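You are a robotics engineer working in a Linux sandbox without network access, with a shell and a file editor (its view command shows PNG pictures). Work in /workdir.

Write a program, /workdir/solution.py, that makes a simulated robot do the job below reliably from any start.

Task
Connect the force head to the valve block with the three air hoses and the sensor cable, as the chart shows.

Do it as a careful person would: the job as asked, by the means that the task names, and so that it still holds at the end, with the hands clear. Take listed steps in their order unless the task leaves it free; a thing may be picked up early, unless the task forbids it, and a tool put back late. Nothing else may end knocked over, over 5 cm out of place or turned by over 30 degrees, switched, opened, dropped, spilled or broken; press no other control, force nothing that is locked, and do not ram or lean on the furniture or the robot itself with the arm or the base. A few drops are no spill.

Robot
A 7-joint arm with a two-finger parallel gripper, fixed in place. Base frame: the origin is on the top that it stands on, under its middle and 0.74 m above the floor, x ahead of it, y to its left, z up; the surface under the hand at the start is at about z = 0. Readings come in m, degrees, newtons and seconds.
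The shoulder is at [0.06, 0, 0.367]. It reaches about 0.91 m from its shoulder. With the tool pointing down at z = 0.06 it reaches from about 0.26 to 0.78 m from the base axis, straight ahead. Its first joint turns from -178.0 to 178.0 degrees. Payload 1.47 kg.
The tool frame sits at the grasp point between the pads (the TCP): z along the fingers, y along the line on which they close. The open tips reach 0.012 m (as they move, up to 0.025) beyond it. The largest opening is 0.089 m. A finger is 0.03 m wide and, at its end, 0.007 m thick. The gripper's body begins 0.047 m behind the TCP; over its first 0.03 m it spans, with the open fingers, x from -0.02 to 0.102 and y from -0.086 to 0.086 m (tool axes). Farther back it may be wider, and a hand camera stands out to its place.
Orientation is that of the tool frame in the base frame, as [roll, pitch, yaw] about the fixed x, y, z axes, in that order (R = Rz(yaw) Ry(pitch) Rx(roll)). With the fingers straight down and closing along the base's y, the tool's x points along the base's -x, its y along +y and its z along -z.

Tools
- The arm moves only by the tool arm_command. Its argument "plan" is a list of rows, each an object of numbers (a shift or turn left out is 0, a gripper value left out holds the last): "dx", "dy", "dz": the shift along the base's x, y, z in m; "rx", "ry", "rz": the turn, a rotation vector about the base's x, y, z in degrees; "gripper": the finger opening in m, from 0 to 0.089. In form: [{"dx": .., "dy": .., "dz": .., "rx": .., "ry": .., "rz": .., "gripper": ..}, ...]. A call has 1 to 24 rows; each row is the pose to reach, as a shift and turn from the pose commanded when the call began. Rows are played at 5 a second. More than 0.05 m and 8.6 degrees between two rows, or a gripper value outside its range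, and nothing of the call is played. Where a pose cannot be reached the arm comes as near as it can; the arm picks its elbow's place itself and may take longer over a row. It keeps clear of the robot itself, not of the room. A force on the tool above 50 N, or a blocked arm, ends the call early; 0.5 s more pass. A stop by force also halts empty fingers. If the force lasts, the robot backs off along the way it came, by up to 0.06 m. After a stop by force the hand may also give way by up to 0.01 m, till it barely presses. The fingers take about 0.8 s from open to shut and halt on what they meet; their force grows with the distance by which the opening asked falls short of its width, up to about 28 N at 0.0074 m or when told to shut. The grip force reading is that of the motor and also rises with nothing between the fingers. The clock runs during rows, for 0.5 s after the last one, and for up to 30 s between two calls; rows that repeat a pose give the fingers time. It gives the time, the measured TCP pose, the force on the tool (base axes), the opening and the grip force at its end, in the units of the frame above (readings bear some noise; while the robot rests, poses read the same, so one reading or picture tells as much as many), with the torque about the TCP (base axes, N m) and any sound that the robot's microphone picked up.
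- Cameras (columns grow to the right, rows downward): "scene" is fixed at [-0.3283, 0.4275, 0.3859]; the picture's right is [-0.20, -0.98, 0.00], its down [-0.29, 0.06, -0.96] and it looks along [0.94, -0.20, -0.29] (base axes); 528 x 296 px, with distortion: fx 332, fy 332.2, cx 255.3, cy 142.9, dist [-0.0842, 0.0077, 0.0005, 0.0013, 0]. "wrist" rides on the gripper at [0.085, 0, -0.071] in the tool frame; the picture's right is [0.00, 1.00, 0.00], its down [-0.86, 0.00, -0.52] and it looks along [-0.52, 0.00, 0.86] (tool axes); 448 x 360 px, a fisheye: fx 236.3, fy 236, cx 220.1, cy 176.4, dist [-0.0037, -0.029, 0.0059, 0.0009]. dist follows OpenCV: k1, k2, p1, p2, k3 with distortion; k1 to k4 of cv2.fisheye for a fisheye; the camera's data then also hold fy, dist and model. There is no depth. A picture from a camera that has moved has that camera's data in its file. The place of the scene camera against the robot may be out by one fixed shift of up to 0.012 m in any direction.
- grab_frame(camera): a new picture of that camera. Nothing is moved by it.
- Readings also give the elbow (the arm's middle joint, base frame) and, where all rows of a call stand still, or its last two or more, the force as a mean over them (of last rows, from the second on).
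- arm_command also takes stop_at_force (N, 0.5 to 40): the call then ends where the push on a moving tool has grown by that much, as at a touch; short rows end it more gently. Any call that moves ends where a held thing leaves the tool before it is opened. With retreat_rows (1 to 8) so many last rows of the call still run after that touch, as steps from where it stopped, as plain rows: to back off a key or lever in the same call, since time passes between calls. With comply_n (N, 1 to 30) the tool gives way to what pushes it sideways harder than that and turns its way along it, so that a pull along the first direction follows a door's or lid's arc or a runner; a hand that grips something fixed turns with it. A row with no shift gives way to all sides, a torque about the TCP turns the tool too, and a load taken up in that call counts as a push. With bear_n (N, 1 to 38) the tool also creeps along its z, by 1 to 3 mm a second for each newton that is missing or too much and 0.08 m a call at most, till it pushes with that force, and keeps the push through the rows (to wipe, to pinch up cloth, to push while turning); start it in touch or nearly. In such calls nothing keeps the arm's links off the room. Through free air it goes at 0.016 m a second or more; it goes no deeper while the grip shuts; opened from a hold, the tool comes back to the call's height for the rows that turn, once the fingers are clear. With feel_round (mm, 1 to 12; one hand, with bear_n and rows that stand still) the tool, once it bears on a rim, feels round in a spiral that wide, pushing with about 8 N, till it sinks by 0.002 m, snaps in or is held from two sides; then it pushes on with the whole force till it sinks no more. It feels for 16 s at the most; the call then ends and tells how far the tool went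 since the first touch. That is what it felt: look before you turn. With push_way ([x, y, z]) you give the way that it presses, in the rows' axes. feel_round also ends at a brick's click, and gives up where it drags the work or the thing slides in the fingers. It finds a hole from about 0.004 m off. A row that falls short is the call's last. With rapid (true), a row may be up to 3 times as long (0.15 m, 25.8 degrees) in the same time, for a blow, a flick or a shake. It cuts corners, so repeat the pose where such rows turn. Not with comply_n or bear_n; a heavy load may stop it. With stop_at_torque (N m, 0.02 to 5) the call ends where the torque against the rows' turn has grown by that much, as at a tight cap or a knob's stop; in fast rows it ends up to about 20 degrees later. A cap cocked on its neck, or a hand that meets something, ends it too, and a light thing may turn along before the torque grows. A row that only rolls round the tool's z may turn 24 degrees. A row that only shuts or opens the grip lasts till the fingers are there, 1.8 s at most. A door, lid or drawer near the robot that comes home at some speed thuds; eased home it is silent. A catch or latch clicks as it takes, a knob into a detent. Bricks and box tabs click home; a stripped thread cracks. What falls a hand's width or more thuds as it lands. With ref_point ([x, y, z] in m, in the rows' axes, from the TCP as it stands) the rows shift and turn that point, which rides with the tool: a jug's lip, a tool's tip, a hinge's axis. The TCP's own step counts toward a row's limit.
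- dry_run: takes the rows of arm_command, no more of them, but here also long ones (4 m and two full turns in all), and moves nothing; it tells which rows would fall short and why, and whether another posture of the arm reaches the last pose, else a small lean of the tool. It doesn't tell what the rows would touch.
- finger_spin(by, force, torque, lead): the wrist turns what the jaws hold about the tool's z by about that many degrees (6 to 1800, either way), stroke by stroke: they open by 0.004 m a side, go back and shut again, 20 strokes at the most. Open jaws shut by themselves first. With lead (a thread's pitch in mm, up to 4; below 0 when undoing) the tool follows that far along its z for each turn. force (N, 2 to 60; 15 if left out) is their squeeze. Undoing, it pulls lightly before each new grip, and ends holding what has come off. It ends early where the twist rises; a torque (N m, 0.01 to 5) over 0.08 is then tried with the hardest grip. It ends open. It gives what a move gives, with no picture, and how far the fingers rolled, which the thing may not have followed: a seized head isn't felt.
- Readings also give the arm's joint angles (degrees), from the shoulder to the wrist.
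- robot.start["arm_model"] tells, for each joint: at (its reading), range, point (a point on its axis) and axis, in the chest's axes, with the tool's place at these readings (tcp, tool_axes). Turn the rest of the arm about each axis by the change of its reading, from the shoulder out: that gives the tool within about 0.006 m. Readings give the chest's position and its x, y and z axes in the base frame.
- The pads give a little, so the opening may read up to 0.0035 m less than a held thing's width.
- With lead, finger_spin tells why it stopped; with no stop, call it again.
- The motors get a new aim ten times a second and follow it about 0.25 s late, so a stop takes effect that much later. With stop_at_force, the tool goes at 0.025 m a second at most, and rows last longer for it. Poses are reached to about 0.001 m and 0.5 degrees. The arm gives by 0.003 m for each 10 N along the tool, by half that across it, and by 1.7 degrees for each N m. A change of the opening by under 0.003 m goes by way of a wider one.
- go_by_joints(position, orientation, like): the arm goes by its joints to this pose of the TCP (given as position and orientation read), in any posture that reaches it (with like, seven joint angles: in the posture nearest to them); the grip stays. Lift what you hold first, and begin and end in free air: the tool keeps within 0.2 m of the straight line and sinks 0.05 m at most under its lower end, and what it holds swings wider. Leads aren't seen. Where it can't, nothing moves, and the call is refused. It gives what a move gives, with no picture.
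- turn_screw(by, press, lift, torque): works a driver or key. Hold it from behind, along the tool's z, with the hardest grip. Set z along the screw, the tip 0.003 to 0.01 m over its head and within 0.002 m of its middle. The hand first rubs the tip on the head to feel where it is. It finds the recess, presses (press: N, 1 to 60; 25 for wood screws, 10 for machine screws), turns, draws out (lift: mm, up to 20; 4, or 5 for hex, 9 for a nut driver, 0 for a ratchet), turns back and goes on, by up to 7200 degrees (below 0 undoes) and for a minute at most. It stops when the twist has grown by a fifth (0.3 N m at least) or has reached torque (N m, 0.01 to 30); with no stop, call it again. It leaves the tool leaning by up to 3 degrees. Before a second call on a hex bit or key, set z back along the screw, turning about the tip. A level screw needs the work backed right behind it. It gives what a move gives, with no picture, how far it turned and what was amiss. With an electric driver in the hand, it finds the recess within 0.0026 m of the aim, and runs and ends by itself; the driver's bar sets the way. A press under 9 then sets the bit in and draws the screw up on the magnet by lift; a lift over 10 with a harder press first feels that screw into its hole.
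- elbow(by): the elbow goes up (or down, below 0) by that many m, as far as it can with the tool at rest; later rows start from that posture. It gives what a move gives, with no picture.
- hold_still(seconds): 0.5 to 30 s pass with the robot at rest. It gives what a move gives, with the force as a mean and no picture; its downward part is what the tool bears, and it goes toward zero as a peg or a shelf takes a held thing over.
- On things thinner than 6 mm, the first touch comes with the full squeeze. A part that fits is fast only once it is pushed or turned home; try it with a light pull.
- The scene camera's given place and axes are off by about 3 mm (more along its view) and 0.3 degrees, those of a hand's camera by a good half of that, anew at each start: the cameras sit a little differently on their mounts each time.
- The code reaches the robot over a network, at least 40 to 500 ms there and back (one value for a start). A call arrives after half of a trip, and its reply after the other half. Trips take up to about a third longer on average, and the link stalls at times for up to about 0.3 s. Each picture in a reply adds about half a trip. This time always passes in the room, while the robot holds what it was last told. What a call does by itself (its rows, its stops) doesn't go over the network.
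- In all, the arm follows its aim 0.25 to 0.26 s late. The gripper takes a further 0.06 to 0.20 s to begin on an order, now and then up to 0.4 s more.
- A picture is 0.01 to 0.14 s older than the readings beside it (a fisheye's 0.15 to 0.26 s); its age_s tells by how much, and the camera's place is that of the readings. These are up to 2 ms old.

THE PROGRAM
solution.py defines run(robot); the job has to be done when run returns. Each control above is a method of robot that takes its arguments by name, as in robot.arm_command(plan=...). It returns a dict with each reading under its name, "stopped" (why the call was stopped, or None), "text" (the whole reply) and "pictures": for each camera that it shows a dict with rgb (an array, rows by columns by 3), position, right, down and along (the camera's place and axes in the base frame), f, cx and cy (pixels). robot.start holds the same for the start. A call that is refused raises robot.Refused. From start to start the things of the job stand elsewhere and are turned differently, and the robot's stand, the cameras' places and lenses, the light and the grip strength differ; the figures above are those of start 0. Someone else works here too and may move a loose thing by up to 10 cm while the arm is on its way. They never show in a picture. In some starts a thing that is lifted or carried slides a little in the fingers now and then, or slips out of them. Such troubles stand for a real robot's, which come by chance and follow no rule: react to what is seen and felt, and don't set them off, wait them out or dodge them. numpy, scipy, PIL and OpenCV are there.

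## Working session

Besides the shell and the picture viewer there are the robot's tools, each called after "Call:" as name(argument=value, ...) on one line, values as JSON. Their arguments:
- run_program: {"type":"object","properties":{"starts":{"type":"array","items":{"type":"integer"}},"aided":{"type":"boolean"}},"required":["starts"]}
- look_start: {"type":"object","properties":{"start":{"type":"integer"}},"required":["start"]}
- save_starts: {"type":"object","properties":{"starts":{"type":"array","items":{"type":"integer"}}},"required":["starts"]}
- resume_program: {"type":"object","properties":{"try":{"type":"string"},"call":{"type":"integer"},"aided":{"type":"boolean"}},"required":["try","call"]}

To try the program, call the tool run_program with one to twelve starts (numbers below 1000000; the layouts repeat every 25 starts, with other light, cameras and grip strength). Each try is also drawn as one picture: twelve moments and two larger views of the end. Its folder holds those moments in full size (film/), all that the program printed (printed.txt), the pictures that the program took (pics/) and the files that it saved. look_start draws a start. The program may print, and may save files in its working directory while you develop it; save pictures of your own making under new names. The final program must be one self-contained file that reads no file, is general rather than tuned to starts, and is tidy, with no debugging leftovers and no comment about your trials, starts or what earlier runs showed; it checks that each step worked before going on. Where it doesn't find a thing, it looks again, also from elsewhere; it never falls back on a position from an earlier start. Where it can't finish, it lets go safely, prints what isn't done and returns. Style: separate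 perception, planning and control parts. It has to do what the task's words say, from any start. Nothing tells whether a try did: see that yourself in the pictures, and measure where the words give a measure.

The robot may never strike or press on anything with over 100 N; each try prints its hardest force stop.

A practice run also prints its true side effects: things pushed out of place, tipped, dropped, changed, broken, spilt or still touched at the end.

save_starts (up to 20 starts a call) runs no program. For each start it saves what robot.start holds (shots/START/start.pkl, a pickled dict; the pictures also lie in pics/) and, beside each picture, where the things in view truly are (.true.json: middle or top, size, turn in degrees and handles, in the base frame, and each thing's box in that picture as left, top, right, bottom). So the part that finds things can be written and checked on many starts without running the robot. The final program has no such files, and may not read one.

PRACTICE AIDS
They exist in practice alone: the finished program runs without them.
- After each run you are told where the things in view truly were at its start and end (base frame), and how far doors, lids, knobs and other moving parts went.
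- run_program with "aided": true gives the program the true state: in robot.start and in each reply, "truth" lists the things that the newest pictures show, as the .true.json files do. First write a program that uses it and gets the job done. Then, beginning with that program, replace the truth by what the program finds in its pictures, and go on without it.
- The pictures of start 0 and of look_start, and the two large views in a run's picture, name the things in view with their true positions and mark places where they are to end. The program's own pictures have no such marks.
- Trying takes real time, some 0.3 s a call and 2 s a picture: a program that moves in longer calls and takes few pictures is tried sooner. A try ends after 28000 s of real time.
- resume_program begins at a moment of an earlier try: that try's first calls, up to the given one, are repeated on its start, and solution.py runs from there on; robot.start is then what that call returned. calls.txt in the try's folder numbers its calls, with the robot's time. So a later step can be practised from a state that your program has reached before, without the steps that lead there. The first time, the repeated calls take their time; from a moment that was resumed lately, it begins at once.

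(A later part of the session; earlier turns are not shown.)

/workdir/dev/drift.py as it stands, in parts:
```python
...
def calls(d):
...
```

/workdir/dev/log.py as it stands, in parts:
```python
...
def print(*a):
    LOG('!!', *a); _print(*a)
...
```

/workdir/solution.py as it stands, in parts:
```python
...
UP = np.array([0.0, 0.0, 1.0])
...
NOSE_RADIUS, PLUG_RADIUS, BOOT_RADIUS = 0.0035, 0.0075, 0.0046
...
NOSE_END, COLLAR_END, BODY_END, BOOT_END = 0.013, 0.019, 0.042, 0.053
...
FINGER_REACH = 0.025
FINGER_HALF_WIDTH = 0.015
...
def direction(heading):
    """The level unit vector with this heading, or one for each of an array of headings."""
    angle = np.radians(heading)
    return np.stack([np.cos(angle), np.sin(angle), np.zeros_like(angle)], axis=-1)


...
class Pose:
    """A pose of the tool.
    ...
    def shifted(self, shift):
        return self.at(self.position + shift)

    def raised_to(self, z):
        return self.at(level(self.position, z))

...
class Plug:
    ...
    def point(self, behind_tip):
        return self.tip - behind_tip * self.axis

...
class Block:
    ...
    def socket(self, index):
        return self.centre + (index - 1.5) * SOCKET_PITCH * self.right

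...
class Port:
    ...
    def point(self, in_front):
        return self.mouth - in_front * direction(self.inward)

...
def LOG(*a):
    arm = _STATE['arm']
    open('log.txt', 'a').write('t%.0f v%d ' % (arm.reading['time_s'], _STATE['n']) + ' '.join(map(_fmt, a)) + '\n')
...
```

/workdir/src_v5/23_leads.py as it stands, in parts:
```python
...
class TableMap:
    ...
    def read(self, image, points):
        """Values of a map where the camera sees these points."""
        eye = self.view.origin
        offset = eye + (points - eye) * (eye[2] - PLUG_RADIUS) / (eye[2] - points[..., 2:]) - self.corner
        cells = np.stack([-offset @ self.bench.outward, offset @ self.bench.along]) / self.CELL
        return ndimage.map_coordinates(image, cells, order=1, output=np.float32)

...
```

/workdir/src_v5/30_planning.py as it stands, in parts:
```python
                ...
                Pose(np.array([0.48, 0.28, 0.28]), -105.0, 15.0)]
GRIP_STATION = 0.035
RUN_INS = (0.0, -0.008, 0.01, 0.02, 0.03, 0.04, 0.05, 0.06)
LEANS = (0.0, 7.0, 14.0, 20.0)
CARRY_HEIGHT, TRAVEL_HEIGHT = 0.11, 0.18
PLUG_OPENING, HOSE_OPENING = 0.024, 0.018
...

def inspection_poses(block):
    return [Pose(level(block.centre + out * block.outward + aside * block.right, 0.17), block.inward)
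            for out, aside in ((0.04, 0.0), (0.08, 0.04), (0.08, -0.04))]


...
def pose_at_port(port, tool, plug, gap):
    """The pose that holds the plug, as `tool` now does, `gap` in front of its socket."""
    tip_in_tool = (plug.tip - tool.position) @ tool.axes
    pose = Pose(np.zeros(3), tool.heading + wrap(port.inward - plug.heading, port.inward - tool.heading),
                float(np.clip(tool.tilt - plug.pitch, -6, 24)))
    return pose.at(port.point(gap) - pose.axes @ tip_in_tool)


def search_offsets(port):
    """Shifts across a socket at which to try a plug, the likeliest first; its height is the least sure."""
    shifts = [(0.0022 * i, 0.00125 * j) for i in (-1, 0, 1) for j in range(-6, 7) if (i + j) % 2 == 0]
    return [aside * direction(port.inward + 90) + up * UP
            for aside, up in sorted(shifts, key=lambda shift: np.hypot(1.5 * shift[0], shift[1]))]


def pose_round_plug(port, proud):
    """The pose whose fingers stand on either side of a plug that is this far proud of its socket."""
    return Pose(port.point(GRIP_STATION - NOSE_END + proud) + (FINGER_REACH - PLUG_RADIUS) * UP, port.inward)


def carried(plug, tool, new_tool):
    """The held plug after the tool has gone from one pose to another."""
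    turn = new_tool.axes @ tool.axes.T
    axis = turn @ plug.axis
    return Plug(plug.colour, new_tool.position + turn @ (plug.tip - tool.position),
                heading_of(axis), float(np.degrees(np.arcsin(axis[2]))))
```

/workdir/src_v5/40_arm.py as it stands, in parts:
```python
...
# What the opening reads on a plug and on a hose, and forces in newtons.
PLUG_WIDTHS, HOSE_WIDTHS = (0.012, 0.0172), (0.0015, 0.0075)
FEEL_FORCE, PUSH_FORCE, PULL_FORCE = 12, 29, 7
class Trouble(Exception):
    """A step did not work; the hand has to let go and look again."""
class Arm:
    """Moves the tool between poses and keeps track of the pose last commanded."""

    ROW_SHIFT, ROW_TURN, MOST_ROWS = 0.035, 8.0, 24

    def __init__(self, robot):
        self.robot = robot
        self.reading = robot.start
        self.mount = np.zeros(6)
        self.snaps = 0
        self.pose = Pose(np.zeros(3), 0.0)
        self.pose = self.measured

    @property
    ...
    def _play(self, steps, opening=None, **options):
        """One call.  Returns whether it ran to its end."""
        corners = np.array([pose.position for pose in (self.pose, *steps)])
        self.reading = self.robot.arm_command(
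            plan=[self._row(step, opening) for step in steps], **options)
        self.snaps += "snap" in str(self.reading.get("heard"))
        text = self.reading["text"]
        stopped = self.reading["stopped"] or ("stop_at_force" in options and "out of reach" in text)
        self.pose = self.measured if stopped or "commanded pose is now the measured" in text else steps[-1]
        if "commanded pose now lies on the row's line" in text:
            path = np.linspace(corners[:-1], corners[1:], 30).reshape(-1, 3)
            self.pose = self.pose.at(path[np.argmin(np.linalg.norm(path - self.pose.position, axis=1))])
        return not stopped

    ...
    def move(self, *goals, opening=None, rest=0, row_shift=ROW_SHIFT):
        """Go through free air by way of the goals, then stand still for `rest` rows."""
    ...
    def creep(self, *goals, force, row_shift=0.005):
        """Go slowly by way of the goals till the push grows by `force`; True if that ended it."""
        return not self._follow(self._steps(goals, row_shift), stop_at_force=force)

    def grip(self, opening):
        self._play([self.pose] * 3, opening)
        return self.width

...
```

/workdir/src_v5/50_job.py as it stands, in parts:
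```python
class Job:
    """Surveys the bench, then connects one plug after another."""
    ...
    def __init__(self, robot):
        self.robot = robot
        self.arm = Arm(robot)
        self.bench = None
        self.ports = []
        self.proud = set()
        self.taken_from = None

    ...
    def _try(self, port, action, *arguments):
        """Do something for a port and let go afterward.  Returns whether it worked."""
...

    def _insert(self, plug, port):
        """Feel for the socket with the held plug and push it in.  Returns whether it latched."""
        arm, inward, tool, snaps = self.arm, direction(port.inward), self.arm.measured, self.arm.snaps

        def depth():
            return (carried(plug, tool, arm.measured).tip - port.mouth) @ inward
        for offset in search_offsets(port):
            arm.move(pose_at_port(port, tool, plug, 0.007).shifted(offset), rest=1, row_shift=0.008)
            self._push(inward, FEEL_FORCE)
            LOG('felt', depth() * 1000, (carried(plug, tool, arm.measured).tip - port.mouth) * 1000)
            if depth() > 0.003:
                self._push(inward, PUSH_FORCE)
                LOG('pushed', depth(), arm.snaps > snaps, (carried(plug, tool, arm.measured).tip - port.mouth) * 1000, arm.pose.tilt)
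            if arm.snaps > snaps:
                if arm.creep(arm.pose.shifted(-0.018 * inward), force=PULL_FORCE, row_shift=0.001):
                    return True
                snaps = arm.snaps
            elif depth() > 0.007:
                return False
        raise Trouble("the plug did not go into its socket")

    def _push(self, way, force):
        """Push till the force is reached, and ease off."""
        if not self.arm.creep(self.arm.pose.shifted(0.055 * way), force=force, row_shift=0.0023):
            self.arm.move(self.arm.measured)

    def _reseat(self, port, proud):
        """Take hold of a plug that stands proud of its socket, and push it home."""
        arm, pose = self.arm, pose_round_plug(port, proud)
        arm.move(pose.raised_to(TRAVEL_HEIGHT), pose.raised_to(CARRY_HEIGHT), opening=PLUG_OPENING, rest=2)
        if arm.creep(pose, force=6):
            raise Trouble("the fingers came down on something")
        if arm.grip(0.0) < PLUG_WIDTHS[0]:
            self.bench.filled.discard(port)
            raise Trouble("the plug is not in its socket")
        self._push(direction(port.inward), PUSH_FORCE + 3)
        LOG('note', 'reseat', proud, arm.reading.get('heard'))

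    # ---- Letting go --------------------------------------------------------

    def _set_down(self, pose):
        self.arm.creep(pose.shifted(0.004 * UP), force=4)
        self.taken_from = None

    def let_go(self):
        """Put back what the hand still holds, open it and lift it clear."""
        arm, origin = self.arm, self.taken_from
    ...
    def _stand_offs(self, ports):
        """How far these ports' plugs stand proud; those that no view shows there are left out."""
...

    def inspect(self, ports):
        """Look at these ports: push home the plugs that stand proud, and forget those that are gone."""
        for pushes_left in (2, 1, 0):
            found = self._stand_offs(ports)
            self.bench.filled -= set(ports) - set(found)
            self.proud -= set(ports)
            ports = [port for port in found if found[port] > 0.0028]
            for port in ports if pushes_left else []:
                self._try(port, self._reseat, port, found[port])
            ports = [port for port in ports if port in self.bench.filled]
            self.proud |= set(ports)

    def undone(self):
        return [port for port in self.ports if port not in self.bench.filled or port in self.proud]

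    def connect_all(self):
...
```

```bash
cd /workdir && python dev/drift.py 022_413 290 335 | cut -c1-200; grep -v option runs/022_start413/log.txt | sed -n '/ v26 /,/ v30 /p' | cut -c1-170; for r in 022_409 020_312; do python dev/drift.py $r | grep -B3 -A4 "pop" | cut -c1-200; done; python dev/drift.py 022_418 522 560 | cut -c1-220; grep -v option runs/022_start418/log.txt | sed -n '/ v53 /,/ v58 /p' | cut -c1-170
```

```text
  290 0.489 0.247 0.160 h-199 None {}                      d(  2.2   0.5   0.1) dh  0.1 r -0.2 t  0.3 f[-0.1, -0.4, 1.0] w0.0244 
  294 0.315 0.274 0.220 h-90 0.089 {}                      d( -1.0   0.3   0.4) dh -0.1 r  0.3 t  0.2 f[-0.5, 0.3, -0.3] w0.0887 
  302 0.359 0.290 0.150 h-198 0.024 {}                     d(  0.0   0.4   0.5) dh  0.2 r  0.0 t  0.4 f[0.4, 0.6, -0.8] w0.0236 
  304 0.357 0.291 0.050 h-196 None {}                      d( -0.4   1.0  -0.2) dh -0.0 r -0.2 t  0.3 f[0.5, 0.4, -0.7] w0.0236 
  306 0.357 0.291 0.030 h-196 None {F5}                    d(  0.6  -0.4   0.1) dh -0.0 r -0.3 t  0.3 f[0.4, 0.1, 0.1] w0.0236 
  308 0.357 0.291 0.021 h-196 None {F3}                    d(  0.0   0.1   4.4) dh -0.0 r -0.2 t  0.3 f[-0.6, 0.2, 0.3] w0.0236 stopped in row 6: FORCE/line
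  309 0.357 0.291 0.026 h-196 None {}                      d( -0.1   0.3  -0.7) dh  0.5 r  0.0 t -0.1 f[-0.7, 0.5, 0.5] w0.0236 
  310 0.357 0.291 0.026 h-196 None {}                      d( -0.2   0.0   0.5) dh  0.5 r  0.0 t -0.1 f[0.1, -0.3, -0.5] w0.0236 
  311 0.353 0.292 0.026 h-196 None {F8}                    d(  0.6  -0.6   0.1) dh  0.5 r  0.0 t -0.1 f[0.5, -0.1, 0.2] w0.0236 
  313 0.353 0.292 0.026 h-196 0.0 {}                       d(  0.5  -0.5   0.0) dh  0.5 r  0.0 t -0.1 f[-0.6, -0.1, -0.9] w0.0146 
  317 0.403 0.162 0.110 h-90 None {}                       d(  0.7   0.5  -0.2) dh  0.1 r  0.2 t -0.2 f[-0.5, 1.2, -1.4] w0.0146 
  319 0.403 0.162 0.073 h-90 None {}                       d(  0.0   0.5   0.3) dh  0.1 r  0.3 t -0.3 f[0.1, 1.0, -0.3] w0.0146 
  320 0.403 0.147 0.073 h-89 None {}                       d(  0.2  -0.7   0.1) dh -0.4 r  0.3 t -0.2 f[0.7, 0.1, -1.1] w0.0146 
  323 0.403 0.092 0.073 h-89 None {F12}                    d( -0.2  40.8   1.9) dh -0.3 r  0.3 t -0.2 f[-1.5, -0.8, 3.0] w0.0146 stopped in row 10: FORCE/line
  326 0.403 0.078 0.073 h-89 None {F29}                    d( -0.5  43.5   0.7) dh  0.3 r  0.4 t -0.4 f[0.1, 1.5, -0.1] w0.0146 stopped in row 13: FORCE/line
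  328 0.403 0.121 0.073 h-89 0.024 {}                      d( -0.5   0.6   0.7) dh -0.2 r  0.4 t -0.4 f[0.5, 0.6, -0.8] w0.0235 
  329 0.403 0.121 0.160 h-89 None {}                       d( -0.3   0.7   0.7) dh -0.1 r  0.5 t -0.4 f[0.2, -0.5, -0.2] w0.0235 
  331 0.340 0.144 0.170 h-90 0.089 {}                      d(  0.2   1.8  -1.0) dh -0.4 r -0.1 t  0.1 f[-0.2, 0.0, 0.5] w0.0889 
  333 0.315 0.274 0.220 h-90 0.089 {}                      d(  1.8   0.2   0.2) dh -0.4 r -0.1 t  0.1 f[-0.7, -0.8, 0.8] w0.0889 
t294 v26 plan yellow -1 G(0.359 0.290 t0 h-198 st0.035 f-198 r0) None
t302 v27 seen G(0.357 0.291 t0 h-196 st0.035 f-196 r0) 0.0000 [43.70 8.70 0.30 139.70 0.60 31.80 61.40]
t308 v27 down 0.40 0.0000 [-0.60 0.20 0.30]
t310 v28 astride 3.44 0 0.44
t313 v28 grip [0.35 0.29 0.0260] 0.0146
t319 v29 held [0.48 -0.15 0.26] 0 -0.51 0.53 0.0146 [17.60 17.80 6.40 147.30 -7.10 14.80 -59.60]
t323 v29 felt 6.86 [0.35 -6.86 1.60]
t326 v29 pushed 0.0181 False [0.44 -18.08 0.28] -0.40
t331 v30 sits yellow -1 0.55 1.08 0.45 [0.46 0.91 0.65]
  256 0.277 0.149 0.074 h-90 None {}                       d(  0.0  -0.4  -0.6) dh  0.2 r  0.2 t  0.2 f[-0.2, -0.1, 0.1] w0.0146 
  258 0.277 0.094 0.074 h-90 None {F12}                    d(  0.0  35.5  -0.8) dh -0.1 r  0.2 t  0.5 f[2.6, -5.9, -0.5] w0.0146 stopped in row 11: FORCE/line
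  261 0.277 0.074 0.074 h-90 None {F29}                    d( -0.2  48.3  -0.1) dh  0.4 r  0.3 t  0.0 f[2.2, -6.2, 1.3] w0.0146 heard: snap stopped in row 10: FORCE/line
  265 0.277 0.140 0.074 h-90 None {F7}                     d( -0.1   1.3  -1.2) dh  0.1 r  0.2 t  0.4 f[-0.6, -0.5, -0.5] w0.0146 heard: pop
  266 0.277 0.149 0.071 h-90 None {}                       d(  0.5   2.2   0.5) dh -0.4 r  0.2 t  0.4 f[0.2, -0.1, -0.9] w0.0146 
  269 0.277 0.094 0.071 h-90 None {F12}                    d(  0.3  39.8   2.2) dh -0.6 r  0.2 t  0.4 f[-1.2, -1.3, 3.3] w0.0146 stopped in row 11: FORCE/line
  272 0.277 0.079 0.071 h-91 None {F29}                    d(  0.1  42.4   2.3) dh  0.7 r  0.1 t  0.1 f[-0.7, 1.2, 3.3] w0.0146 heard: snap stopped in row 12: FORCE/line
  273 0.277 0.139 0.071 h-90 None {F7}                     d(  0.3 -17.2   2.0) dh -0.6 r -0.3 t  0.8 f[-1.2, -1.4, 4.0] w0.0146 stopped in row 4: FORCE/line
  324 0.277 0.148 0.073 h-89 None {}                       d(  0.6   0.8  -0.8) dh -0.3 r  0.0 t -0.0 f[0.5, 0.4, -0.3] w0.0148 
  326 0.277 0.093 0.073 h-89 None {F12}                    d( -0.1  41.1   0.6) dh -0.3 r  0.0 t -0.0 f[-0.7, -0.6, 0.2] w0.0148 stopped in row 9: FORCE/line
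  329 0.277 0.079 0.073 h-89 None {F29}                    d( -0.2  48.0   0.1) dh -0.4 r  0.1 t -0.4 f[1.9, -6.7, -0.3] w0.0148 heard: snap stopped in row 9: FORCE/line
  333 0.277 0.145 0.073 h-89 None {F7}                     d(  0.6   0.4  -0.5) dh -0.4 r  0.1 t -0.3 f[-0.3, -0.6, -0.8] w0.0148 heard: pop
  334 0.277 0.148 0.070 h-89 None {}                       d(  0.4   0.5   0.2) dh -0.5 r -0.0 t  0.2 f[0.3, -0.9, -0.4] w0.0148 
  337 0.277 0.093 0.070 h-89 None {F12}                    d( -0.2  48.0   0.0) dh -0.3 r  0.0 t  0.1 f[-0.9, 1.4, -0.3] w0.0148 stopped in row 7: FORCE/line
  338 0.277 0.148 0.075 h-89 None {}                       d( -0.1  -0.1   0.6) dh -0.2 r  0.1 t  0.1 f[0.3, -0.8, -0.6] w0.0148 
  340 0.277 0.093 0.075 h-89 None {F12}                    d(  0.6  48.1   0.2) dh -0.2 r  0.1 t  0.1 f[-0.3, 1.9, -0.3] w0.0148 stopped in row 6: FORCE/line
  524 0.549 0.171 0.110 h-90 None {}                       d( -1.4   1.6  -0.2) dh  0.1 r  0.0 t 20.4 f[0.2, 0.3, -0.4] w0.0149 
  525 0.549 0.171 0.078 h-90 None {}                       d( -0.5   0.7  -1.9) dh  0.1 r  0.1 t 20.3 f[-0.6, -0.9, 0.2] w0.0149 
  526 0.547 0.156 0.077 h-89 None {}                       d( -1.8   1.0  -1.1) dh  0.6 r  0.1 t 20.4 f[-0.4, 0.2, 0.4] w0.0149 
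  529 0.547 0.101 0.077 h-89 None {F12}                    d( -1.8  44.7   0.0) dh  0.9 r  0.2 t 19.8 f[0.6, 0.9, 0.1] w0.0149 stopped in row 11: FORCE/line
  534 0.547 0.091 0.077 h-88 None {F29}                    d( -1.6  36.8  -0.4) dh  0.7 r  0.4 t 18.2 f[-1.0, 2.3, 0.0] w0.0149 stopped in row 19: the force on the tool passed its limit at 50 N (the readings are from aft
  535 0.545 0.128 0.077 h-87 0.024 {}                      d(  0.5   0.1  -0.2) dh -0.4 r  0.4 t 18.2 f[1.1, 1.1, -0.1] w0.0237 
  537 0.545 0.128 0.160 h-87 None {}                       d(  0.5  -0.6  -0.4) dh -0.4 r  0.4 t 18.2 f[0.5, 0.1, 0.2] w0.0237 
  539 0.611 0.146 0.170 h-90 0.089 {}                      d(  0.8  -2.4   0.9) dh  0.2 r  0.0 t -0.0 f[1.0, -0.4, -1.1] w0.0886 
  541 0.548 0.136 0.110 h-90 0.024 {}                      d(  0.2  -0.2   1.9) dh  0.1 r  0.1 t  0.1 f[-0.5, 0.1, 0.4] w0.0238 
  543 0.548 0.136 0.073 h-90 None {F6}                     d( -0.3  -0.9   0.9) dh  0.1 r  0.1 t  0.1 f[0.8, -0.1, 0.2] w0.0238 
  544 0.548 0.136 0.073 h-90 0.0 {}                        d( -0.8  -1.0   0.5) dh -0.1 r  0.0 t  0.1 f[-2.7, 0.6, -0.7] w0.0148 
  549 0.549 0.081 0.073 h-90 None {F32}                    d( -2.5  40.7   1.7) dh  1.1 r  0.4 t -1.4 f[-2.0, 0.0, -0.2] w0.0148 heard: snap stopped in row 18: FORCE/line
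  550 0.549 0.122 0.073 h-89 0.024 {}                      d( -2.5  -0.2   1.7) dh  0.1 r  0.3 t -1.4 f[-1.0, 0.8, -0.6] w0.0242 
  552 0.549 0.122 0.160 h-89 None {}                       d( -4.7   1.6   2.9) dh  0.1 r  0.4 t -1.5 f[-0.2, 0.0, -0.5] w0.0242 
  554 0.611 0.146 0.170 h-90 0.089 {}                      d( -2.0   2.2   2.2) dh  0.3 r -0.1 t -0.3 f[-1.1, 0.0, 0.2] w0.0886 
  556 0.636 0.276 0.220 h-90 0.089 {}                      d(  0.6  -1.4   2.0) dh  0.4 r -0.2 t  0.2 f[-0.1, -0.6, 0.4] w0.0886 
t499 v53 plan yellow 1 G(0.754 0.240 t20 h-23 st0.035 f-23 r20) None
t505 v54 seen G(0.755 0.241 t20 h-24 st0.035 f-24 r20) 0.47 [18.60 55.30 6.50 67.80 -26.80 45.50 -118.60]
t512 v54 down 0.18 20.00 [0.50 0.0000 1.00]
t517 v55 astride -2.56 0 0.47
t520 v55 grip [0.74 0.25 0.0302] 0.0149
t525 v56 held [1.09 -0.17 0.22] 0 -1.29 0.36 0.0149 [33.00 38.60 -8.20 107.50 -18.80 44.80 -49.40]
t529 v56 felt 3.51 [-1.24 -3.52 -0.71]
t534 v56 pushed 0.0207 False [-0.33 -20.73 -2.31] 18.20
t539 v57 sits yellow 1 0.53 8.18 -1.53 [0.49 0.90 0.56]
t549 v57 note reseat 0.0082 snap
t554 v58 sits yellow 1 0.50 -0.45 -0.31 [0.42 0.91 0.56]
```

```bash
cd /workdir && cat > dev/t_pull.py <<'EOF'
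import sys,glob,re,numpy as np
sys.path.insert(0,'dev'); from drift import calls
rows=[];sits={};fing=[]
for d in sorted(sum([glob.glob('/workdir/runs/'+a) for a in sys.argv[1:]],[])):
    C=list(calls(d)); lay=int(d.split('start')[1])%25; inw=np.array([np.sqrt(.5),-np.sqrt(.5),0]) if lay in (8,11) else np.array([0,-1.,0])
    for a,b in zip(C,C[1:]):
        if "'stop_at_force': 7" in b['head']:
            e=' '.join(b['extra']); m=re.search(r'row (\d+)',e)
            rows.append((round(float(np.dot(a['f'],inw)),1),'far' if b['p'][0]>0.48 else 'near',m and int(m.group(1)),'pop' in e))
    ff=[float(x) for x in re.findall(r'finger_force: ([\d.]+)',open(d+'/replies.txt').read())]
    L=open(d+'/log.txt').read()
    pu=[(round(float(x)*1000),s) for x,s in re.findall(r'pushed (\S+) (\w+)',L)]
    fing.append((round(np.percentile(ff,90),1),d[-12:],' '.join('%d%s'%(x,'' if s=='True' else 'NO') for x,s in pu)))
    S=re.findall(r'sits (\w+) (\S+) (\S+) (\S+)',L)[-8:]
    print(d[-12:],' '.join('%s%s %4.1f'%(c[:3],'N' if s=='-1' else 'F',float(o)) for c,s,_,o in sorted(S,key=lambda x:(x[1],x[0]))))
    for c,s,_,o in S: sits.setdefault(c,[]).append(float(o))
print(sorted(rows,key=lambda r:-r[0])[:25]); print(len(rows), [r for r in rows if r[2] is None or r[2]>11])
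for c,v in sits.items(): print(c,np.round(np.percentile(v,[0,5,50,95,100]),2),np.std(v).round(2))
for f in sorted(fing): print(*f)
EOF
python dev/t_pull.py '020_*' '022_*'
```

```text
020_start301 blaN -0.0 bluN -0.9 redN -0.4 yelN -0.4 blaF  0.5 bluF -1.1 redF -0.5 yelF -0.1
020_start302 blaN  0.2 bluN -0.7 redN -0.2 yelN -0.2 blaF  0.1 bluF -1.2 redF -0.7 yelF -0.8
020_start303 blaN  0.3 bluN -0.6 redN -0.3 yelN -0.2 blaF  0.2 bluF -1.5 redF -0.7 yelF -0.7
020_start304 blaN  0.5 bluN -1.2 redN -0.0 yelN -0.2 blaF  0.3 bluF -0.9 redF -0.9 yelF -0.9
020_start305 blaN -0.1 bluN -0.7 redN -0.3 yelN -0.1 blaF -0.1 bluF -1.3 redF -1.4 yelF -1.0
020_start306 blaN  0.3 bluN -0.7 redN -0.7 yelN -0.8 blaF  0.6 bluF -0.9 redF -0.2 yelF  0.1
020_start307 blaN  0.1 bluN -0.4 redN -0.2 yelN -0.2 blaF -0.4 bluF -1.0 redF -1.0 yelF -0.9
020_start312 blaN  0.6 bluN -0.5 redN  0.0 yelN  0.3 blaF  0.4 bluF -0.8 redF -0.2 yelF  0.0
020_start313 bluN  0.1 redN  0.6 yelN -0.2 yelN -0.2 bluF -0.9 bluF -1.5 yelF -0.5 yelF -0.8
020_start314 blaN  0.6 bluN -0.8 redN -0.5 yelN -0.5 blaF -0.1 bluF -1.5 redF -0.7 yelF -1.1
020_start316 blaN  0.1 bluN -0.9 redN -0.8 yelN -0.8 blaF  0.1 bluF -1.1 redF -0.4 yelF -0.5
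020_start317 blaN  0.8 bluN -0.2 redN  0.3 yelN  1.0 blaF  0.8 bluF -0.3 redF -0.2 yelF -0.2
022_start408 blaN  0.3 bluN -0.8 redN -0.2 yelN -0.4 blaF  0.7 bluF -1.2 redF -0.9 yelF -0.7
022_start409 blaN -0.2 bluN -0.9 redN -0.9 yelN -0.1 blaF  0.4 bluF -0.8 redF -0.7 yelF -0.3
022_start410 blaN  0.8 bluN  0.6 redN -0.1 yelN  0.2 blaF  0.8 bluF  0.1 redF -0.2 yelF -0.3
022_start411 blaN  0.9 bluN  0.0 redN  0.2 yelN  0.6 blaF  1.2 bluF -0.8 redF -0.1 yelF  0.1
022_start413 blaN -0.5 bluN -1.5 redN -1.2 yelN  1.2 blaF -0.3 bluF -1.6 redF -1.3 yelF -1.0
022_start415 blaN -0.6 bluN -1.3 redN -1.1 yelN -0.9 blaF  0.1 bluF -1.6 redF -0.8 yelF -0.9
022_start418 blaN -0.1 bluN -1.0 redN -0.5 yelN -0.2 blaF -0.7 bluF -1.4 redF -1.0 yelF -0.4
022_start419 blaN  0.4 bluN -0.7 redN -0.6 yelN -0.1 blaF  0.8 bluF -0.9 redF -0.6 yelF -0.6
022_start420 blaN  0.9 bluN -0.1 redN  0.8 yelN  1.0 blaF  0.0 bluF -1.1 redF -1.0 yelF -0.7
022_start421 blaN -0.2 bluN -0.8 redN -0.6 yelN -0.2 blaF -0.4 bluF -1.1 redF -0.8 yelF -0.8
022_start422 blaN  0.3 redN -0.0 yelN -0.0 blaF  0.8 bluF -0.1 redF -0.2 yelF  2.9 yelF -0.2
022_start424 blaN  0.4 bluN -0.7 redN -0.4 yelN -0.2 blaF  0.8 bluF -1.0 redF -0.4 yelF -0.1
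[(6.7, 'near', None, True), (6.2, 'near', None, True), (5.8, 'near', None, True), (4.4, 'near', 4, False), (4.3, 'near', 4, False), (4.2, 'near', 5, False), (3.9, 'near', None, True), (3.8, 'near', 5, False), (3.8, 'near', 5, False), (3.8, 'near', 6, False), (3.4, 'near', 4, False), (3.3, 'far', 8, False), (3.3, 'near', 4, False), (3.1, 'near', 5, False), (3.1, 'far', 8, False), (3.1, 'near', 4, False), (3.1, 'near', 6, False), (3.0, 'near', 6, False), (2.1, 'near', 4, False), (2.0, 'far', 11, False), (2.0, 'near', 4, False), (2.0, 'near', 6, False), (1.8, 'near', 5, False), (1.7, 'near', 4, False), (1.6, 'near', 5, False)]
188 [(6.7, 'near', None, True), (6.2, 'near', None, True), (3.9, 'near', None, True), (5.8, 'near', None, True)]
red [-1.39 -1.19 -0.47  0.25  0.76] 0.46
blue [-1.58 -1.53 -0.88  0.04  0.56] 0.48
black [-0.67 -0.48  0.26  0.88  1.23] 0.45
yellow [-1.06 -0.96 -0.24  1.02  2.86] 0.67
20.1 022_start413 20 18NO 20 21 19 19 21 20
21.9 020_start313 19 19 19 23 19
23.1 022_start409 18 17 19 20 20 21 19 21 19
25.0 020_start305 18 16 16 14 23 16 17 13
25.0 022_start420 17 17 15 15 20 22 20 20
27.0 022_start421 15 15 15 13 20 16 13 16
28.0 020_start304 15 16 11NO 16 15 17 15 14
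28.0 020_start306 16 18 17 18 21 20 22 19
28.0 020_start316 17 17 17 15 23 21 16 16
28.0 020_start317 14 12 15 15 14 23 22 14
28.0 022_start418 15 15 19 13 20 18 21NO 18
28.0 022_start422 18 20 20 14 19 20 20NO 21 21 21
28.1 020_start301 20 15 15 14 19 22 16 18
28.1 020_start302 15 14 14 12 15 16 20 18
28.1 020_start307 14 14 14 12 20 15 16 13
28.1 022_start408 16 17 15 16 16 14 16 16
28.1 022_start410 14 14 12 14 16 19 16 14
28.1 022_start411 12 14 15 14 18 17 16 15
28.1 022_start415 15 17 16 14 21 16 20 17
28.1 022_start419 15 14 15 12 15 16 17NO 16
28.1 022_start424 15 15 12 14 20 18 18 14
28.2 020_start303 16 20 18 15 22 18NO 18 22 17
28.2 020_start312 20 19 14 14 20 18 19 20 19
28.2 020_start314 17 16 16 15 22 21 20 20
```

```bash
cd /workdir && python - <<'EOF'
p='src/40_arm.py'; s=open(p).read()
s=s.replace('''        self.snaps = 0
''','''        self.latched = False
''')
s=s.replace('''        self.snaps += "snap" in str(self.reading.get("heard"))
        text = self.reading["text"]
''','''        text, heard = self.reading["text"], str(self.reading.get("heard"))
        if "snap" in heard or "pop" in heard:
            self.latched = heard.rfind("snap") > heard.rfind("pop")
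''')
s=s.replace('''    """Moves the tool between poses and keeps track of the pose last commanded."""
''','''    """Moves the tool between poses and keeps track of the pose last commanded.

    `latched` is set by the snap of a plug going home and cleared by the pop of one coming out.
    """
''')
s=s.replace('PLUG_WIDTHS, HOSE_WIDTHS = (0.012, 0.0172), (0.0015, 0.0075)','PLUG_WIDTHS, HOSE_WIDTHS = (0.012, 0.0172), (0.0012, 0.0075)')
open(p,'w').write(s)

p='src/30_planning.py'; s=open(p).read()
old=s[s.index('def pose_round_plug'):s.index('def carried')]
new='''def pose_round_plug(port, proud, station):
    """The pose whose fingers stand on either side of a plug that is this far proud of its socket."""
    return Pose(port.point(station - NOSE_END + proud) + (FINGER_REACH - PLUG_RADIUS) * UP, port.inward)


'''
s=s.replace(old,new)
s=s.replace('GRIP_STATION = 0.035\n','# How far behind its tip a plug is gripped: by its body, or by its boot to push on the body from behind.\nGRIP_STATION, BOOT_STATION = 0.035, BODY_END + FINGER_HALF_WIDTH + 0.003\n')
open(p,'w').write(s)

p='src/50_job.py'; s=open(p).read()
old=s[s.index('    def _insert'):s.index('    # ---- Letting go')]
new='''    def _insert(self, plug, port):
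        """Feel for the socket with the held plug and push it in.  Returns whether it latched."""
        arm, inward, tool = self.arm, direction(port.inward), self.arm.measured

        def depth():
            return (carried(plug, tool, arm.measured).tip - port.mouth) @ inward
        for offset in search_offsets(port):
            arm.move(pose_at_port(port, tool, plug, 0.007).shifted(offset), rest=1, row_shift=0.008)
            arm.latched = False
            self._push(inward, FEEL_FORCE)
            LOG('felt', depth() * 1000, (carried(plug, tool, arm.measured).tip - port.mouth) * 1000)
            if depth() > 0.0045:
                self._push(inward, PUSH_FORCE)
                LOG('pushed', depth(), arm.latched, (carried(plug, tool, arm.measured).tip - port.mouth) * 1000, arm.pose.tilt)
            if arm.latched and self._bears_a_pull(inward):
                return True
            if depth() > 0.007:
                return False
        raise Trouble("the plug did not go into its socket")

    def _push(self, way, force):
        """Push till the force is reached, and ease off."""
        if not self.arm.creep(self.arm.pose.shifted(0.055 * way), force=force, row_shift=0.0023):
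            self.arm.move(self.arm.measured)

    def _bears_a_pull(self, inward):
        """Try a plug with a light pull, unless the hand pulls on it already."""
        arm = self.arm
        return (arm.force @ inward > 2.0
                or arm.creep(arm.pose.shifted(-0.018 * inward), force=PULL_FORCE, row_shift=0.001)) and arm.latched

    def _reseat(self, port, proud, station):
        """Take hold of a plug that is in its socket but not home, and push it on."""
        arm, pose = self.arm, pose_round_plug(port, proud, station)
        arm.move(pose.raised_to(TRAVEL_HEIGHT), pose.raised_to(CARRY_HEIGHT), opening=PLUG_OPENING, rest=2)
        if arm.creep(pose, force=6):
            raise Trouble("the fingers came down on something")
        if arm.grip(0.0) < HOSE_WIDTHS[0]:
            raise Trouble("the fingers closed on nothing")
        arm.latched = False
        self._push(direction(port.inward), PUSH_FORCE)
        LOG('note', 'reseat', proud, station, arm.width, arm.latched)
        if arm.latched:
            self.loose.discard(port)

'''
s=s.replace(old,new)
old=s[s.index('    def inspect'):s.index('    def undone')]
new='''    def inspect(self, ports):
        """Look at these ports: push home the plugs that are loose or stand proud, and forget those that are gone.

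        A plug that stays silent under all the pushes is taken to be home if it looks so.
        """
        for station in (GRIP_STATION, BOOT_STATION, BOOT_STATION, None):
            found = self._stand_offs(ports)
            self.bench.filled -= set(ports) - set(found)
            self.loose &= self.bench.filled if station else self.bench.filled - set(ports)
            self.loose |= {port for port in found if found[port] > 0.0016}
            ports = [port for port in found if port in self.loose]
            for port in ports if station else []:
                self._try(port, self._reseat, port, found[port], station)

'''
s=s.replace(old,new)
s=s.replace('self.proud','self.loose')
open(p,'w').write(s)
EOF
grep -n "loose\b" src/50_job.py; cat > tmp/body.py <<'EOF'
def _ca(self):
    port=[p for p in self.bench.filled if p.colour=='yellow'][0]
    self.loose.add(port)
    found=self._stand_offs([port])
    self._try(port, self._reseat, port, found[port], BOOT_STATION)
    self._stand_offs([port])
    self._try(port, self._reseat, port, 0.0, BOOT_STATION)
    self._stand_offs([port])
    self.loose.add(port); self.inspect([port]); LOG('loose', len(self.loose))
Job.connect_all = _ca
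EOF
python dev/res.py 022_413:30 tmp/body.py; sed -n '/def _survey/,/Job.survey/p' solution.py | cut -c1-250
```

```text
13:        self.loose = set()
64:            if step.port in self.loose:
73:        """Sightings of these ports' loose ends, from as many views as it takes."""
195:            self.loose.add(port)
242:            self.loose.discard(port)
279:        """Look at these ports: push home the plugs that are loose or stand proud, and forget those that are gone.
286:            self.loose &= self.bench.filled if station else self.bench.filled - set(ports)
287:            self.loose |= {port for port in found if found[port] > 0.0016}
288:            ports = [port for port in found if port in self.loose]
293:        return [port for port in self.ports if port not in self.bench.filled or port in self.loose]
resume at call 140 141 331.0 s grab_frame

def _survey(self):
    self.arm.mount = np.array([-5.757243081466084e-05, -0.00022320736545938956, 0.001218152281340462, -3.609426177469291e-05, 0.0031431632531589565, 0.001077396465641739])
    self.arm.pose = Pose(np.zeros(3), -90.40017453301384); self.arm.pose = self.arm.measured
    self.bench = Bench([Block(np.array([0.3400649063281067, 0.10439591421026291, 0.055]), -89.94416630075266), Block(np.array([0.6099309197783453, 0.10462620732114146, 0.055]), -89.97389580172789)])
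    self.ports = ports_of(self.bench, {'yellow':[0,3],'red':[1,2],'blue':[2,0],'black':[3,1]})
    self.bench.filled = {p for p in self.ports if (p.colour, p.side) in [('red', -1), ('yellow', -1)]}
Job.survey = _survey
```

```bash
cd /workdir; ls; cat tmp/body.py; wc -l src/*; cat dev/mk.sh; cat dev/res.py
```

```text
dev
pics
runs
shots
solution.py
src
src_v1
src_v2
src_v3
src_v4
src_v5
start0
tmp
def _ca(self):
    port=[p for p in self.bench.filled if p.colour=='yellow'][0]
    self.loose.add(port)
    found=self._stand_offs([port])
    self._try(port, self._reseat, port, found[port], BOOT_STATION)
    self._stand_offs([port])
    self._try(port, self._reseat, port, 0.0, BOOT_STATION)
    self._stand_offs([port])
    self.loose.add(port); self.inspect([port]); LOG('loose', len(self.loose))
Job.connect_all = _ca
   44 src/00_head.py
  248 src/10_geometry.py
  100 src/20_view.py
  109 src/21_sockets.py
  113 src/22_chart.py
  277 src/23_leads.py
  418 src/30_planning.py
  133 src/40_arm.py
  325 src/50_job.py
 1767 total
cd /workdir && cat src/*.py dev/log.py > solution.py && python -m pyflakes solution.py 2>/dev/null; python -c "import solution"
# res.py run:view [body.py] -> solution.py that goes on from the state at that view; prints the call number
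import sys,pickle,glob,os,numpy as np
r,n=sys.argv[1].split(':'); n=int(n); run='/workdir/runs/'+r.replace('_','_start')
d=pickle.load(open(f'{run}/v{n:03d}.pkl','rb'))
def lit(x): return 'np.array(%r)'%x.tolist() if isinstance(x,np.ndarray) else repr(float(x)) if isinstance(x,np.floating) else repr(x)
src=''.join(open(f).read() for f in sorted(glob.glob('/workdir/src/*.py')))+open('/workdir/dev/log.py').read()
src+=f'''
def _survey(self):
    self.arm.mount = {lit(d['mount'])}
    self.arm.pose = Pose(np.zeros(3), {lit(d['tool']['heading'])}); self.arm.pose = self.arm.measured
    self.bench = Bench([{', '.join('Block(%s, %s)'%(lit(b['centre']),lit(b['inward'])) for b in d['blocks'])}])
    self.ports = ports_of(self.bench, {{'yellow':[0,3],'red':[1,2],'blue':[2,0],'black':[3,1]}})
    self.bench.filled = {{p for p in self.ports if (p.colour, p.side) in {[(p['colour'],p['side']) for p in d['filled']]}}}
Job.survey = _survey
'''
if len(sys.argv)>2: src+=open(sys.argv[2]).read()
open('/workdir/solution.py','w').write(src)
L=[l for l in open(run+'/calls.txt') if 'grab_frame' in l]
print('resume at call',int(L[n-1].split()[0])-1,L[n-1])
```

```bash
cd /workdir; cat src/50_job.py
```

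```text
class Job:
    """Surveys the bench, then connects one plug after another."""

    ATTEMPTS, ROUNDS = 8, 3

    def __init__(self, robot):
        self.robot = robot
        self.arm = Arm(robot)
        self.bench = None
        self.ports = []
        self.loose = set()
        self.taken_from = None

    # ---- Survey ------------------------------------------------------------

    def survey(self):
        arm = self.arm
        arm.move(arm.pose.raised_to(PARK.position[2]), arm.pose.at(PARK.position), opening=WIDE_OPEN)
        arm.unfold(PARK)
        self.bench = self._measure_blocks()
        self.ports = ports_of(self.bench, self._read_wiring())

    def _measure_blocks(self):
        for pose in SEARCH_POSES:
            views = [self.arm.look(pose)]
            blocks = find_blocks(views[0])
            if blocks:
                views += [self.arm.look(pose) for pose in calibration_poses(Bench(blocks))]
                blocks, mount, rings = calibrate(views, blocks)
                if min(rings) >= 8:
                    self.arm.mount = mount
                    return Bench([Block(level(block.centre, SOCKET_HEIGHT), block.inward) for block in blocks])
        raise Trouble("the two blocks were not found")

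    def _read_wiring(self):
        for attempt in range(3):
            labels = [read_labels(self.arm.look(label_pose(block, attempt)), block)
                      for block in self.bench.blocks]
            route = chart_route(self.bench, attempt)
            chart = read_chart(self.arm.look(*route))
            self.arm.move(route[0])
            wiring = match_wiring(chart, labels) if chart and all(labels) else None
            if wiring:
                return wiring
        raise Trouble("the chart could not be read")

    # ---- One block ---------------------------------------------------------

    def fill_block(self, side):
        """Look at the table, do one step, and so on till this block's ports are filled."""
        records = {port: Record() for port in self.ports if port.side == side}
        fruitless, laid_ready = 0, None
        while ports := [port for port, record in records.items()
                        if port not in self.bench.filled and record.attempts < self.ATTEMPTS]:
            step = next_step(self._find_ends(ports, fruitless), records, laid_ready)
            if not step:
                if (fruitless := fruitless + 1) == 3:
                    return
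                continue
            LOG('plan', step.port.colour, step.port.side, step.grasp, step.rest)
            worked = self._try(step.port, self._relay if step.rest else self._connect, step)
            if step.port in self.loose:
                self.inspect([step.port])
            laid_ready = step.port if worked and step.rest else None
            if laid_ready:
                records[step.port].laid.append(step.plug_place)
            elif step.port not in self.bench.filled:
                records[step.port].failed.append(step.grasp.place)

    def _find_ends(self, ports, attempt):
        """Sightings of these ports' loose ends, from as many views as it takes."""
        sightings = {}
        for count, pose in enumerate(table_poses(self.bench, ports[0].side, attempt)):
            unsure = [port for port in ports if port not in sightings or (count < 2 and not sightings[port].end.plug)]
            if unsure:
                table = TableMap(self._look_from(pose), self.bench)
                for port in unsure:
                    sighting = sight(port, table)
                    if sighting and (sighting.end.plug or port not in sightings):
                        sightings[port] = sighting
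        return list(sightings.values())

    def _look_from(self, pose):
        arm = self.arm
        view = arm.look(arm.pose.raised_to(max(arm.pose.position[2], TRAVEL_HEIGHT)), pose, opening=WIDE_OPEN)
        if pose.position[2] > TRAVEL_HEIGHT:
            arm.centre_elbow()
        return view

    def _try(self, port, action, *arguments):
        """Do something for a port and let go afterward.  Returns whether it worked."""
        try:
            action(*arguments)
            return True
        except (Trouble, self.robot.Refused) as trouble:
            print(f"Trouble with {port}: {trouble}.")
            return False
        finally:
            self.let_go()

    # ---- Taking a lead -----------------------------------------------------

    def _aim_at(self, grasp, port):
        """Look from above a grip till the hand stands right over it.  Returns the grip as seen."""
        for _ in range(3):
            table = TableMap(self.arm.look(grasp.pose.raised_to(0.15), opening=grasp.opening), self.bench)
            before, grasp = grasp, seen_again(grasp, table, port)
            LOG('seen', grasp, grasp and Crowding(table, port.colour).cost(grasp), self.arm.reading['joint angles'])
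            if not grasp:
                raise Trouble("it cannot be taken where it was seen")
            if np.linalg.norm(grasp.place - before.place) < 0.006 and abs(grasp.facing - before.facing) < 12:
                break
        return grasp

    def _come_down(self, grasp):
        """Set the open fingers on the table, astride the lead."""
        arm, landing = self.arm, grasp.landing
        arm.move(landing.raised_to(CARRY_HEIGHT), landing.shifted(0.025 * UP))
        if not arm.creep(landing.shifted(0.005 * UP), force=5):
            arm.creep(landing.shifted(-0.004 * UP), force=3, row_shift=0.0015)
        height = arm.measured.position[2]
        LOG('down', (height - landing.position[2]) * 1000, landing.tilt, arm.force)
        if height > landing.position[2] + (0.004 if grasp.on_plug else 0.0025):
            raise Trouble("the fingers came down on something")
        if not grasp.run_in:
            arm.move(landing.raised_to(height + 0.0007), rest=1)
            return
        for lift in (0.0016, 0.003):
            arm.move(arm.pose.raised_to(height + lift), rest=1)
            if not arm.creep(grasp.pose.raised_to(height + lift), force=8):
                return
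        raise Trouble("the fingers caught on something")

    def _close(self, least, most):
        width = self.arm.grip(0.0)
        LOG('grip', self.arm.measured.position, width)
        if not least < width < most:
            raise Trouble("the fingers did not close on it alone")

    def _take_plug(self, colour):
        """Close the fingers on the right part of the plug between them.  Returns it as held."""
        arm = self.arm
        for _ in range(3):
            view, tool = arm.look(arm.pose), arm.measured
            ahead = direction(tool.heading)
            expected = Plug(colour, level(tool.fingertips, PLUG_RADIUS) + GRIP_STATION * ahead, tool.heading)
            plug = plug_between_fingers(view, expected, on_table=True)
            LOG('astride', (plug.tip - expected.tip) @ ahead * 1000, plug.pitch, plug.score)
            if plug.score < 0.1:
                plug = expected
            slide = (plug.middle - expected.middle) @ ahead
            if abs(slide) > 0.002 and can_take(self.bench, arm.pose.shifted(slide * ahead), PLUG_OPENING, -0.005):
                arm.creep(arm.pose.shifted(slide * ahead), force=8)
            if abs(slide) < 0.007:
                self._close(*PLUG_WIDTHS)
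                self.taken_from = arm.pose
                held = Plug(colour, np.zeros(3), tool.heading, plug.pitch)
                return replace(held, tip=expected.middle + slide * ahead + BODY_MIDDLE * held.axis)
        raise Trouble("the plug did not come to lie between the fingers")

    def _relay(self, step):
        """Take a hose, carry it to its resting place and lay it out, plug first."""
        arm = self.arm
        self._come_down(self._aim_at(step.grasp, step.port))
        self._close(*HOSE_WIDTHS)
        self.taken_from = arm.pose
        for high in (True, False):
            caught = arm.creep(*relay_route(self.bench, arm.pose, step, high), force=8, row_shift=0.02)
            LOG('carried', high, caught, arm.pose, arm.force, arm.width, is_buried(step.grasp, step.sighting))
            if arm.width < HOSE_WIDTHS[0]:
                raise Trouble("the hose slipped out")
            if not caught:
                return self._set_down(step.rest.pose)
        raise Trouble("the hose caught on something")

    # ---- Plugging in -------------------------------------------------------

    def _connect(self, step):
        """Take a plug, carry it to its port and see how it then sits in the fingers; put it in."""
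        arm, port = self.arm, step.port
        self._come_down(self._aim_at(step.grasp, port))
        plug, tool = self._take_plug(port.colour), arm.measured
        ready = pose_at_port(port, tool, plug, 0.022)
        arm.move(*carry_route(self.bench, arm.pose, ready), row_shift=0.025)
        view = arm.look(ready)
        expected = carried(plug, tool, arm.measured)
        plug = plug_between_fingers(view, expected, on_table=False)
        LOG('held', (plug.tip - expected.tip) * 1000, plug.pitch, plug.heading - expected.heading, plug.score, arm.width, arm.reading['joint angles'])
        sticks_out = (plug.tip - arm.measured.fingertips) @ plug.axis - FINGER_HALF_WIDTH
        if arm.width < PLUG_WIDTHS[0] or plug.score < 0.1 or sticks_out < NOSE_END - 0.002:
            raise Trouble("the plug has slipped in the fingers")
        if not self._insert(plug, port):
            self.loose.add(port)
        self.bench.filled.add(port)
        self.taken_from = None

    def _insert(self, plug, port):
        """Feel for the socket with the held plug and push it in.  Returns whether it latched."""
        arm, inward, tool = self.arm, direction(port.inward), self.arm.measured

        def depth():
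            return (carried(plug, tool, arm.measured).tip - port.mouth) @ inward
        for offset in search_offsets(port):
            arm.move(pose_at_port(port, tool, plug, 0.007).shifted(offset), rest=1, row_shift=0.008)
            arm.latched = False
            self._push(inward, FEEL_FORCE)
            LOG('felt', depth() * 1000, (carried(plug, tool, arm.measured).tip - port.mouth) * 1000)
            if depth() > 0.0045:
                self._push(inward, PUSH_FORCE)
                LOG('pushed', depth(), arm.latched, (carried(plug, tool, arm.measured).tip - port.mouth) * 1000, arm.pose.tilt)
            if arm.latched and self._bears_a_pull(inward):
                return True
            if depth() > 0.007:
                return False
        raise Trouble("the plug did not go into its socket")

    def _push(self, way, force):
        """Push till the force is reached, and ease off."""
        if not self.arm.creep(self.arm.pose.shifted(0.055 * way), force=force, row_shift=0.0023):
            self.arm.move(self.arm.measured)

    def _bears_a_pull(self, inward):
        """Try a plug with a light pull, unless the hand pulls on it already."""
        arm = self.arm
        return (arm.force @ inward > 2.0
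                or arm.creep(arm.pose.shifted(-0.018 * inward), force=PULL_FORCE, row_shift=0.001)) and arm.latched

    def _reseat(self, port, proud, station):
        """Take hold of a plug that is in its socket but not home, and push it on."""
        arm, pose = self.arm, pose_round_plug(port, proud, station)
        arm.move(pose.raised_to(TRAVEL_HEIGHT), pose.raised_to(CARRY_HEIGHT), opening=PLUG_OPENING, rest=2)
        if arm.creep(pose, force=6):
            raise Trouble("the fingers came down on something")
        if arm.grip(0.0) < HOSE_WIDTHS[0]:
            raise Trouble("the fingers closed on nothing")
        arm.latched = False
        self._push(direction(port.inward), PUSH_FORCE)
        LOG('note', 'reseat', proud, station, arm.width, arm.latched)
        if arm.latched:
            self.loose.discard(port)

    # ---- Letting go --------------------------------------------------------

    def _set_down(self, pose):
        self.arm.creep(pose.shifted(0.004 * UP), force=4)
        self.taken_from = None

    def let_go(self):
        """Put back what the hand still holds, open it and lift it clear."""
        arm, origin = self.arm, self.taken_from
        if origin and arm.width > 0.001:
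            clear = out_front(self.bench, arm.pose)
            if not arm.creep(clear, *carry_route(self.bench, clear, origin), origin.raised_to(CARRY_HEIGHT),
                             force=10, row_shift=0.02):
                self._set_down(origin)
        self.taken_from = None
        if arm.pose.position[2] < 0.14:
            arm.grip(min(max(arm.width, PLUG_OPENING), WIDE_OPEN))
            try:
                arm.move(arm.pose.raised_to(0.16), row_shift=0.02)
            except Trouble:
                arm.creep(arm.pose.raised_to(0.16).shifted(0.03 * self.bench.outward), force=15)

    # ---- The whole job -----------------------------------------------------

    def _stand_offs(self, ports):
        """How far these ports' plugs stand proud; those that no view shows there are left out."""
        found = {}
        for side, block in zip((-1, 1), self.bench.blocks):
            for pose in inspection_poses(block):
                if unseen := [port for port in ports if port.side == side and port not in found]:
                    view = self._look_from(pose)
                    found.update({port: proud for port in unseen if (proud := stand_off(view, port)) is not None})
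        return found

    def inspect(self, ports):
        """Look at these ports: push home the plugs that are loose or stand proud, and forget those that are gone.

        A plug that stays silent under all the pushes is taken to be home if it looks so.
        """
        for station in (GRIP_STATION, BOOT_STATION, BOOT_STATION, None):
            found = self._stand_offs(ports)
            self.bench.filled -= set(ports) - set(found)
            self.loose &= self.bench.filled if station else self.bench.filled - set(ports)
            self.loose |= {port for port in found if found[port] > 0.0016}
            ports = [port for port in found if port in self.loose]
            for port in ports if station else []:
                self._try(port, self._reseat, port, found[port], station)

    def undone(self):
        return [port for port in self.ports if port not in self.bench.filled or port in self.loose]

    def connect_all(self):
        """All near ends go in first, so that no lead can be pushed off the table afterward."""
        stages = (lambda: self.fill_block(-1), lambda: self.fill_block(1), lambda: self.inspect(list(self.bench.filled)))
        overview = table_poses(self.bench, 0)[1]
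        for _ in range(self.ROUNDS):
            for stage in stages:
                try:
                    stage()
                except (Trouble, self.robot.Refused) as trouble:
                    print(f"Trouble on the way: {trouble}.")
                    self.let_go()
                    self.arm.unfold(overview)
            if not self.undone():
                break
        self.arm.move(self.arm.pose.raised_to(TRAVEL_HEIGHT), overview)


def run(robot):
    job = Job(robot)
    try:
        job.survey()
        job.connect_all()
    except (Trouble, robot.Refused) as trouble:
        print("Stopped:", trouble)
        job.let_go()
    if not job.ports:
        print("Not done: no lead is connected.")
    elif job.undone():
        print("Not done:", "; ".join(map(str, job.undone())))
    else:
        print("Done: all four leads are connected as the chart shows.")
```

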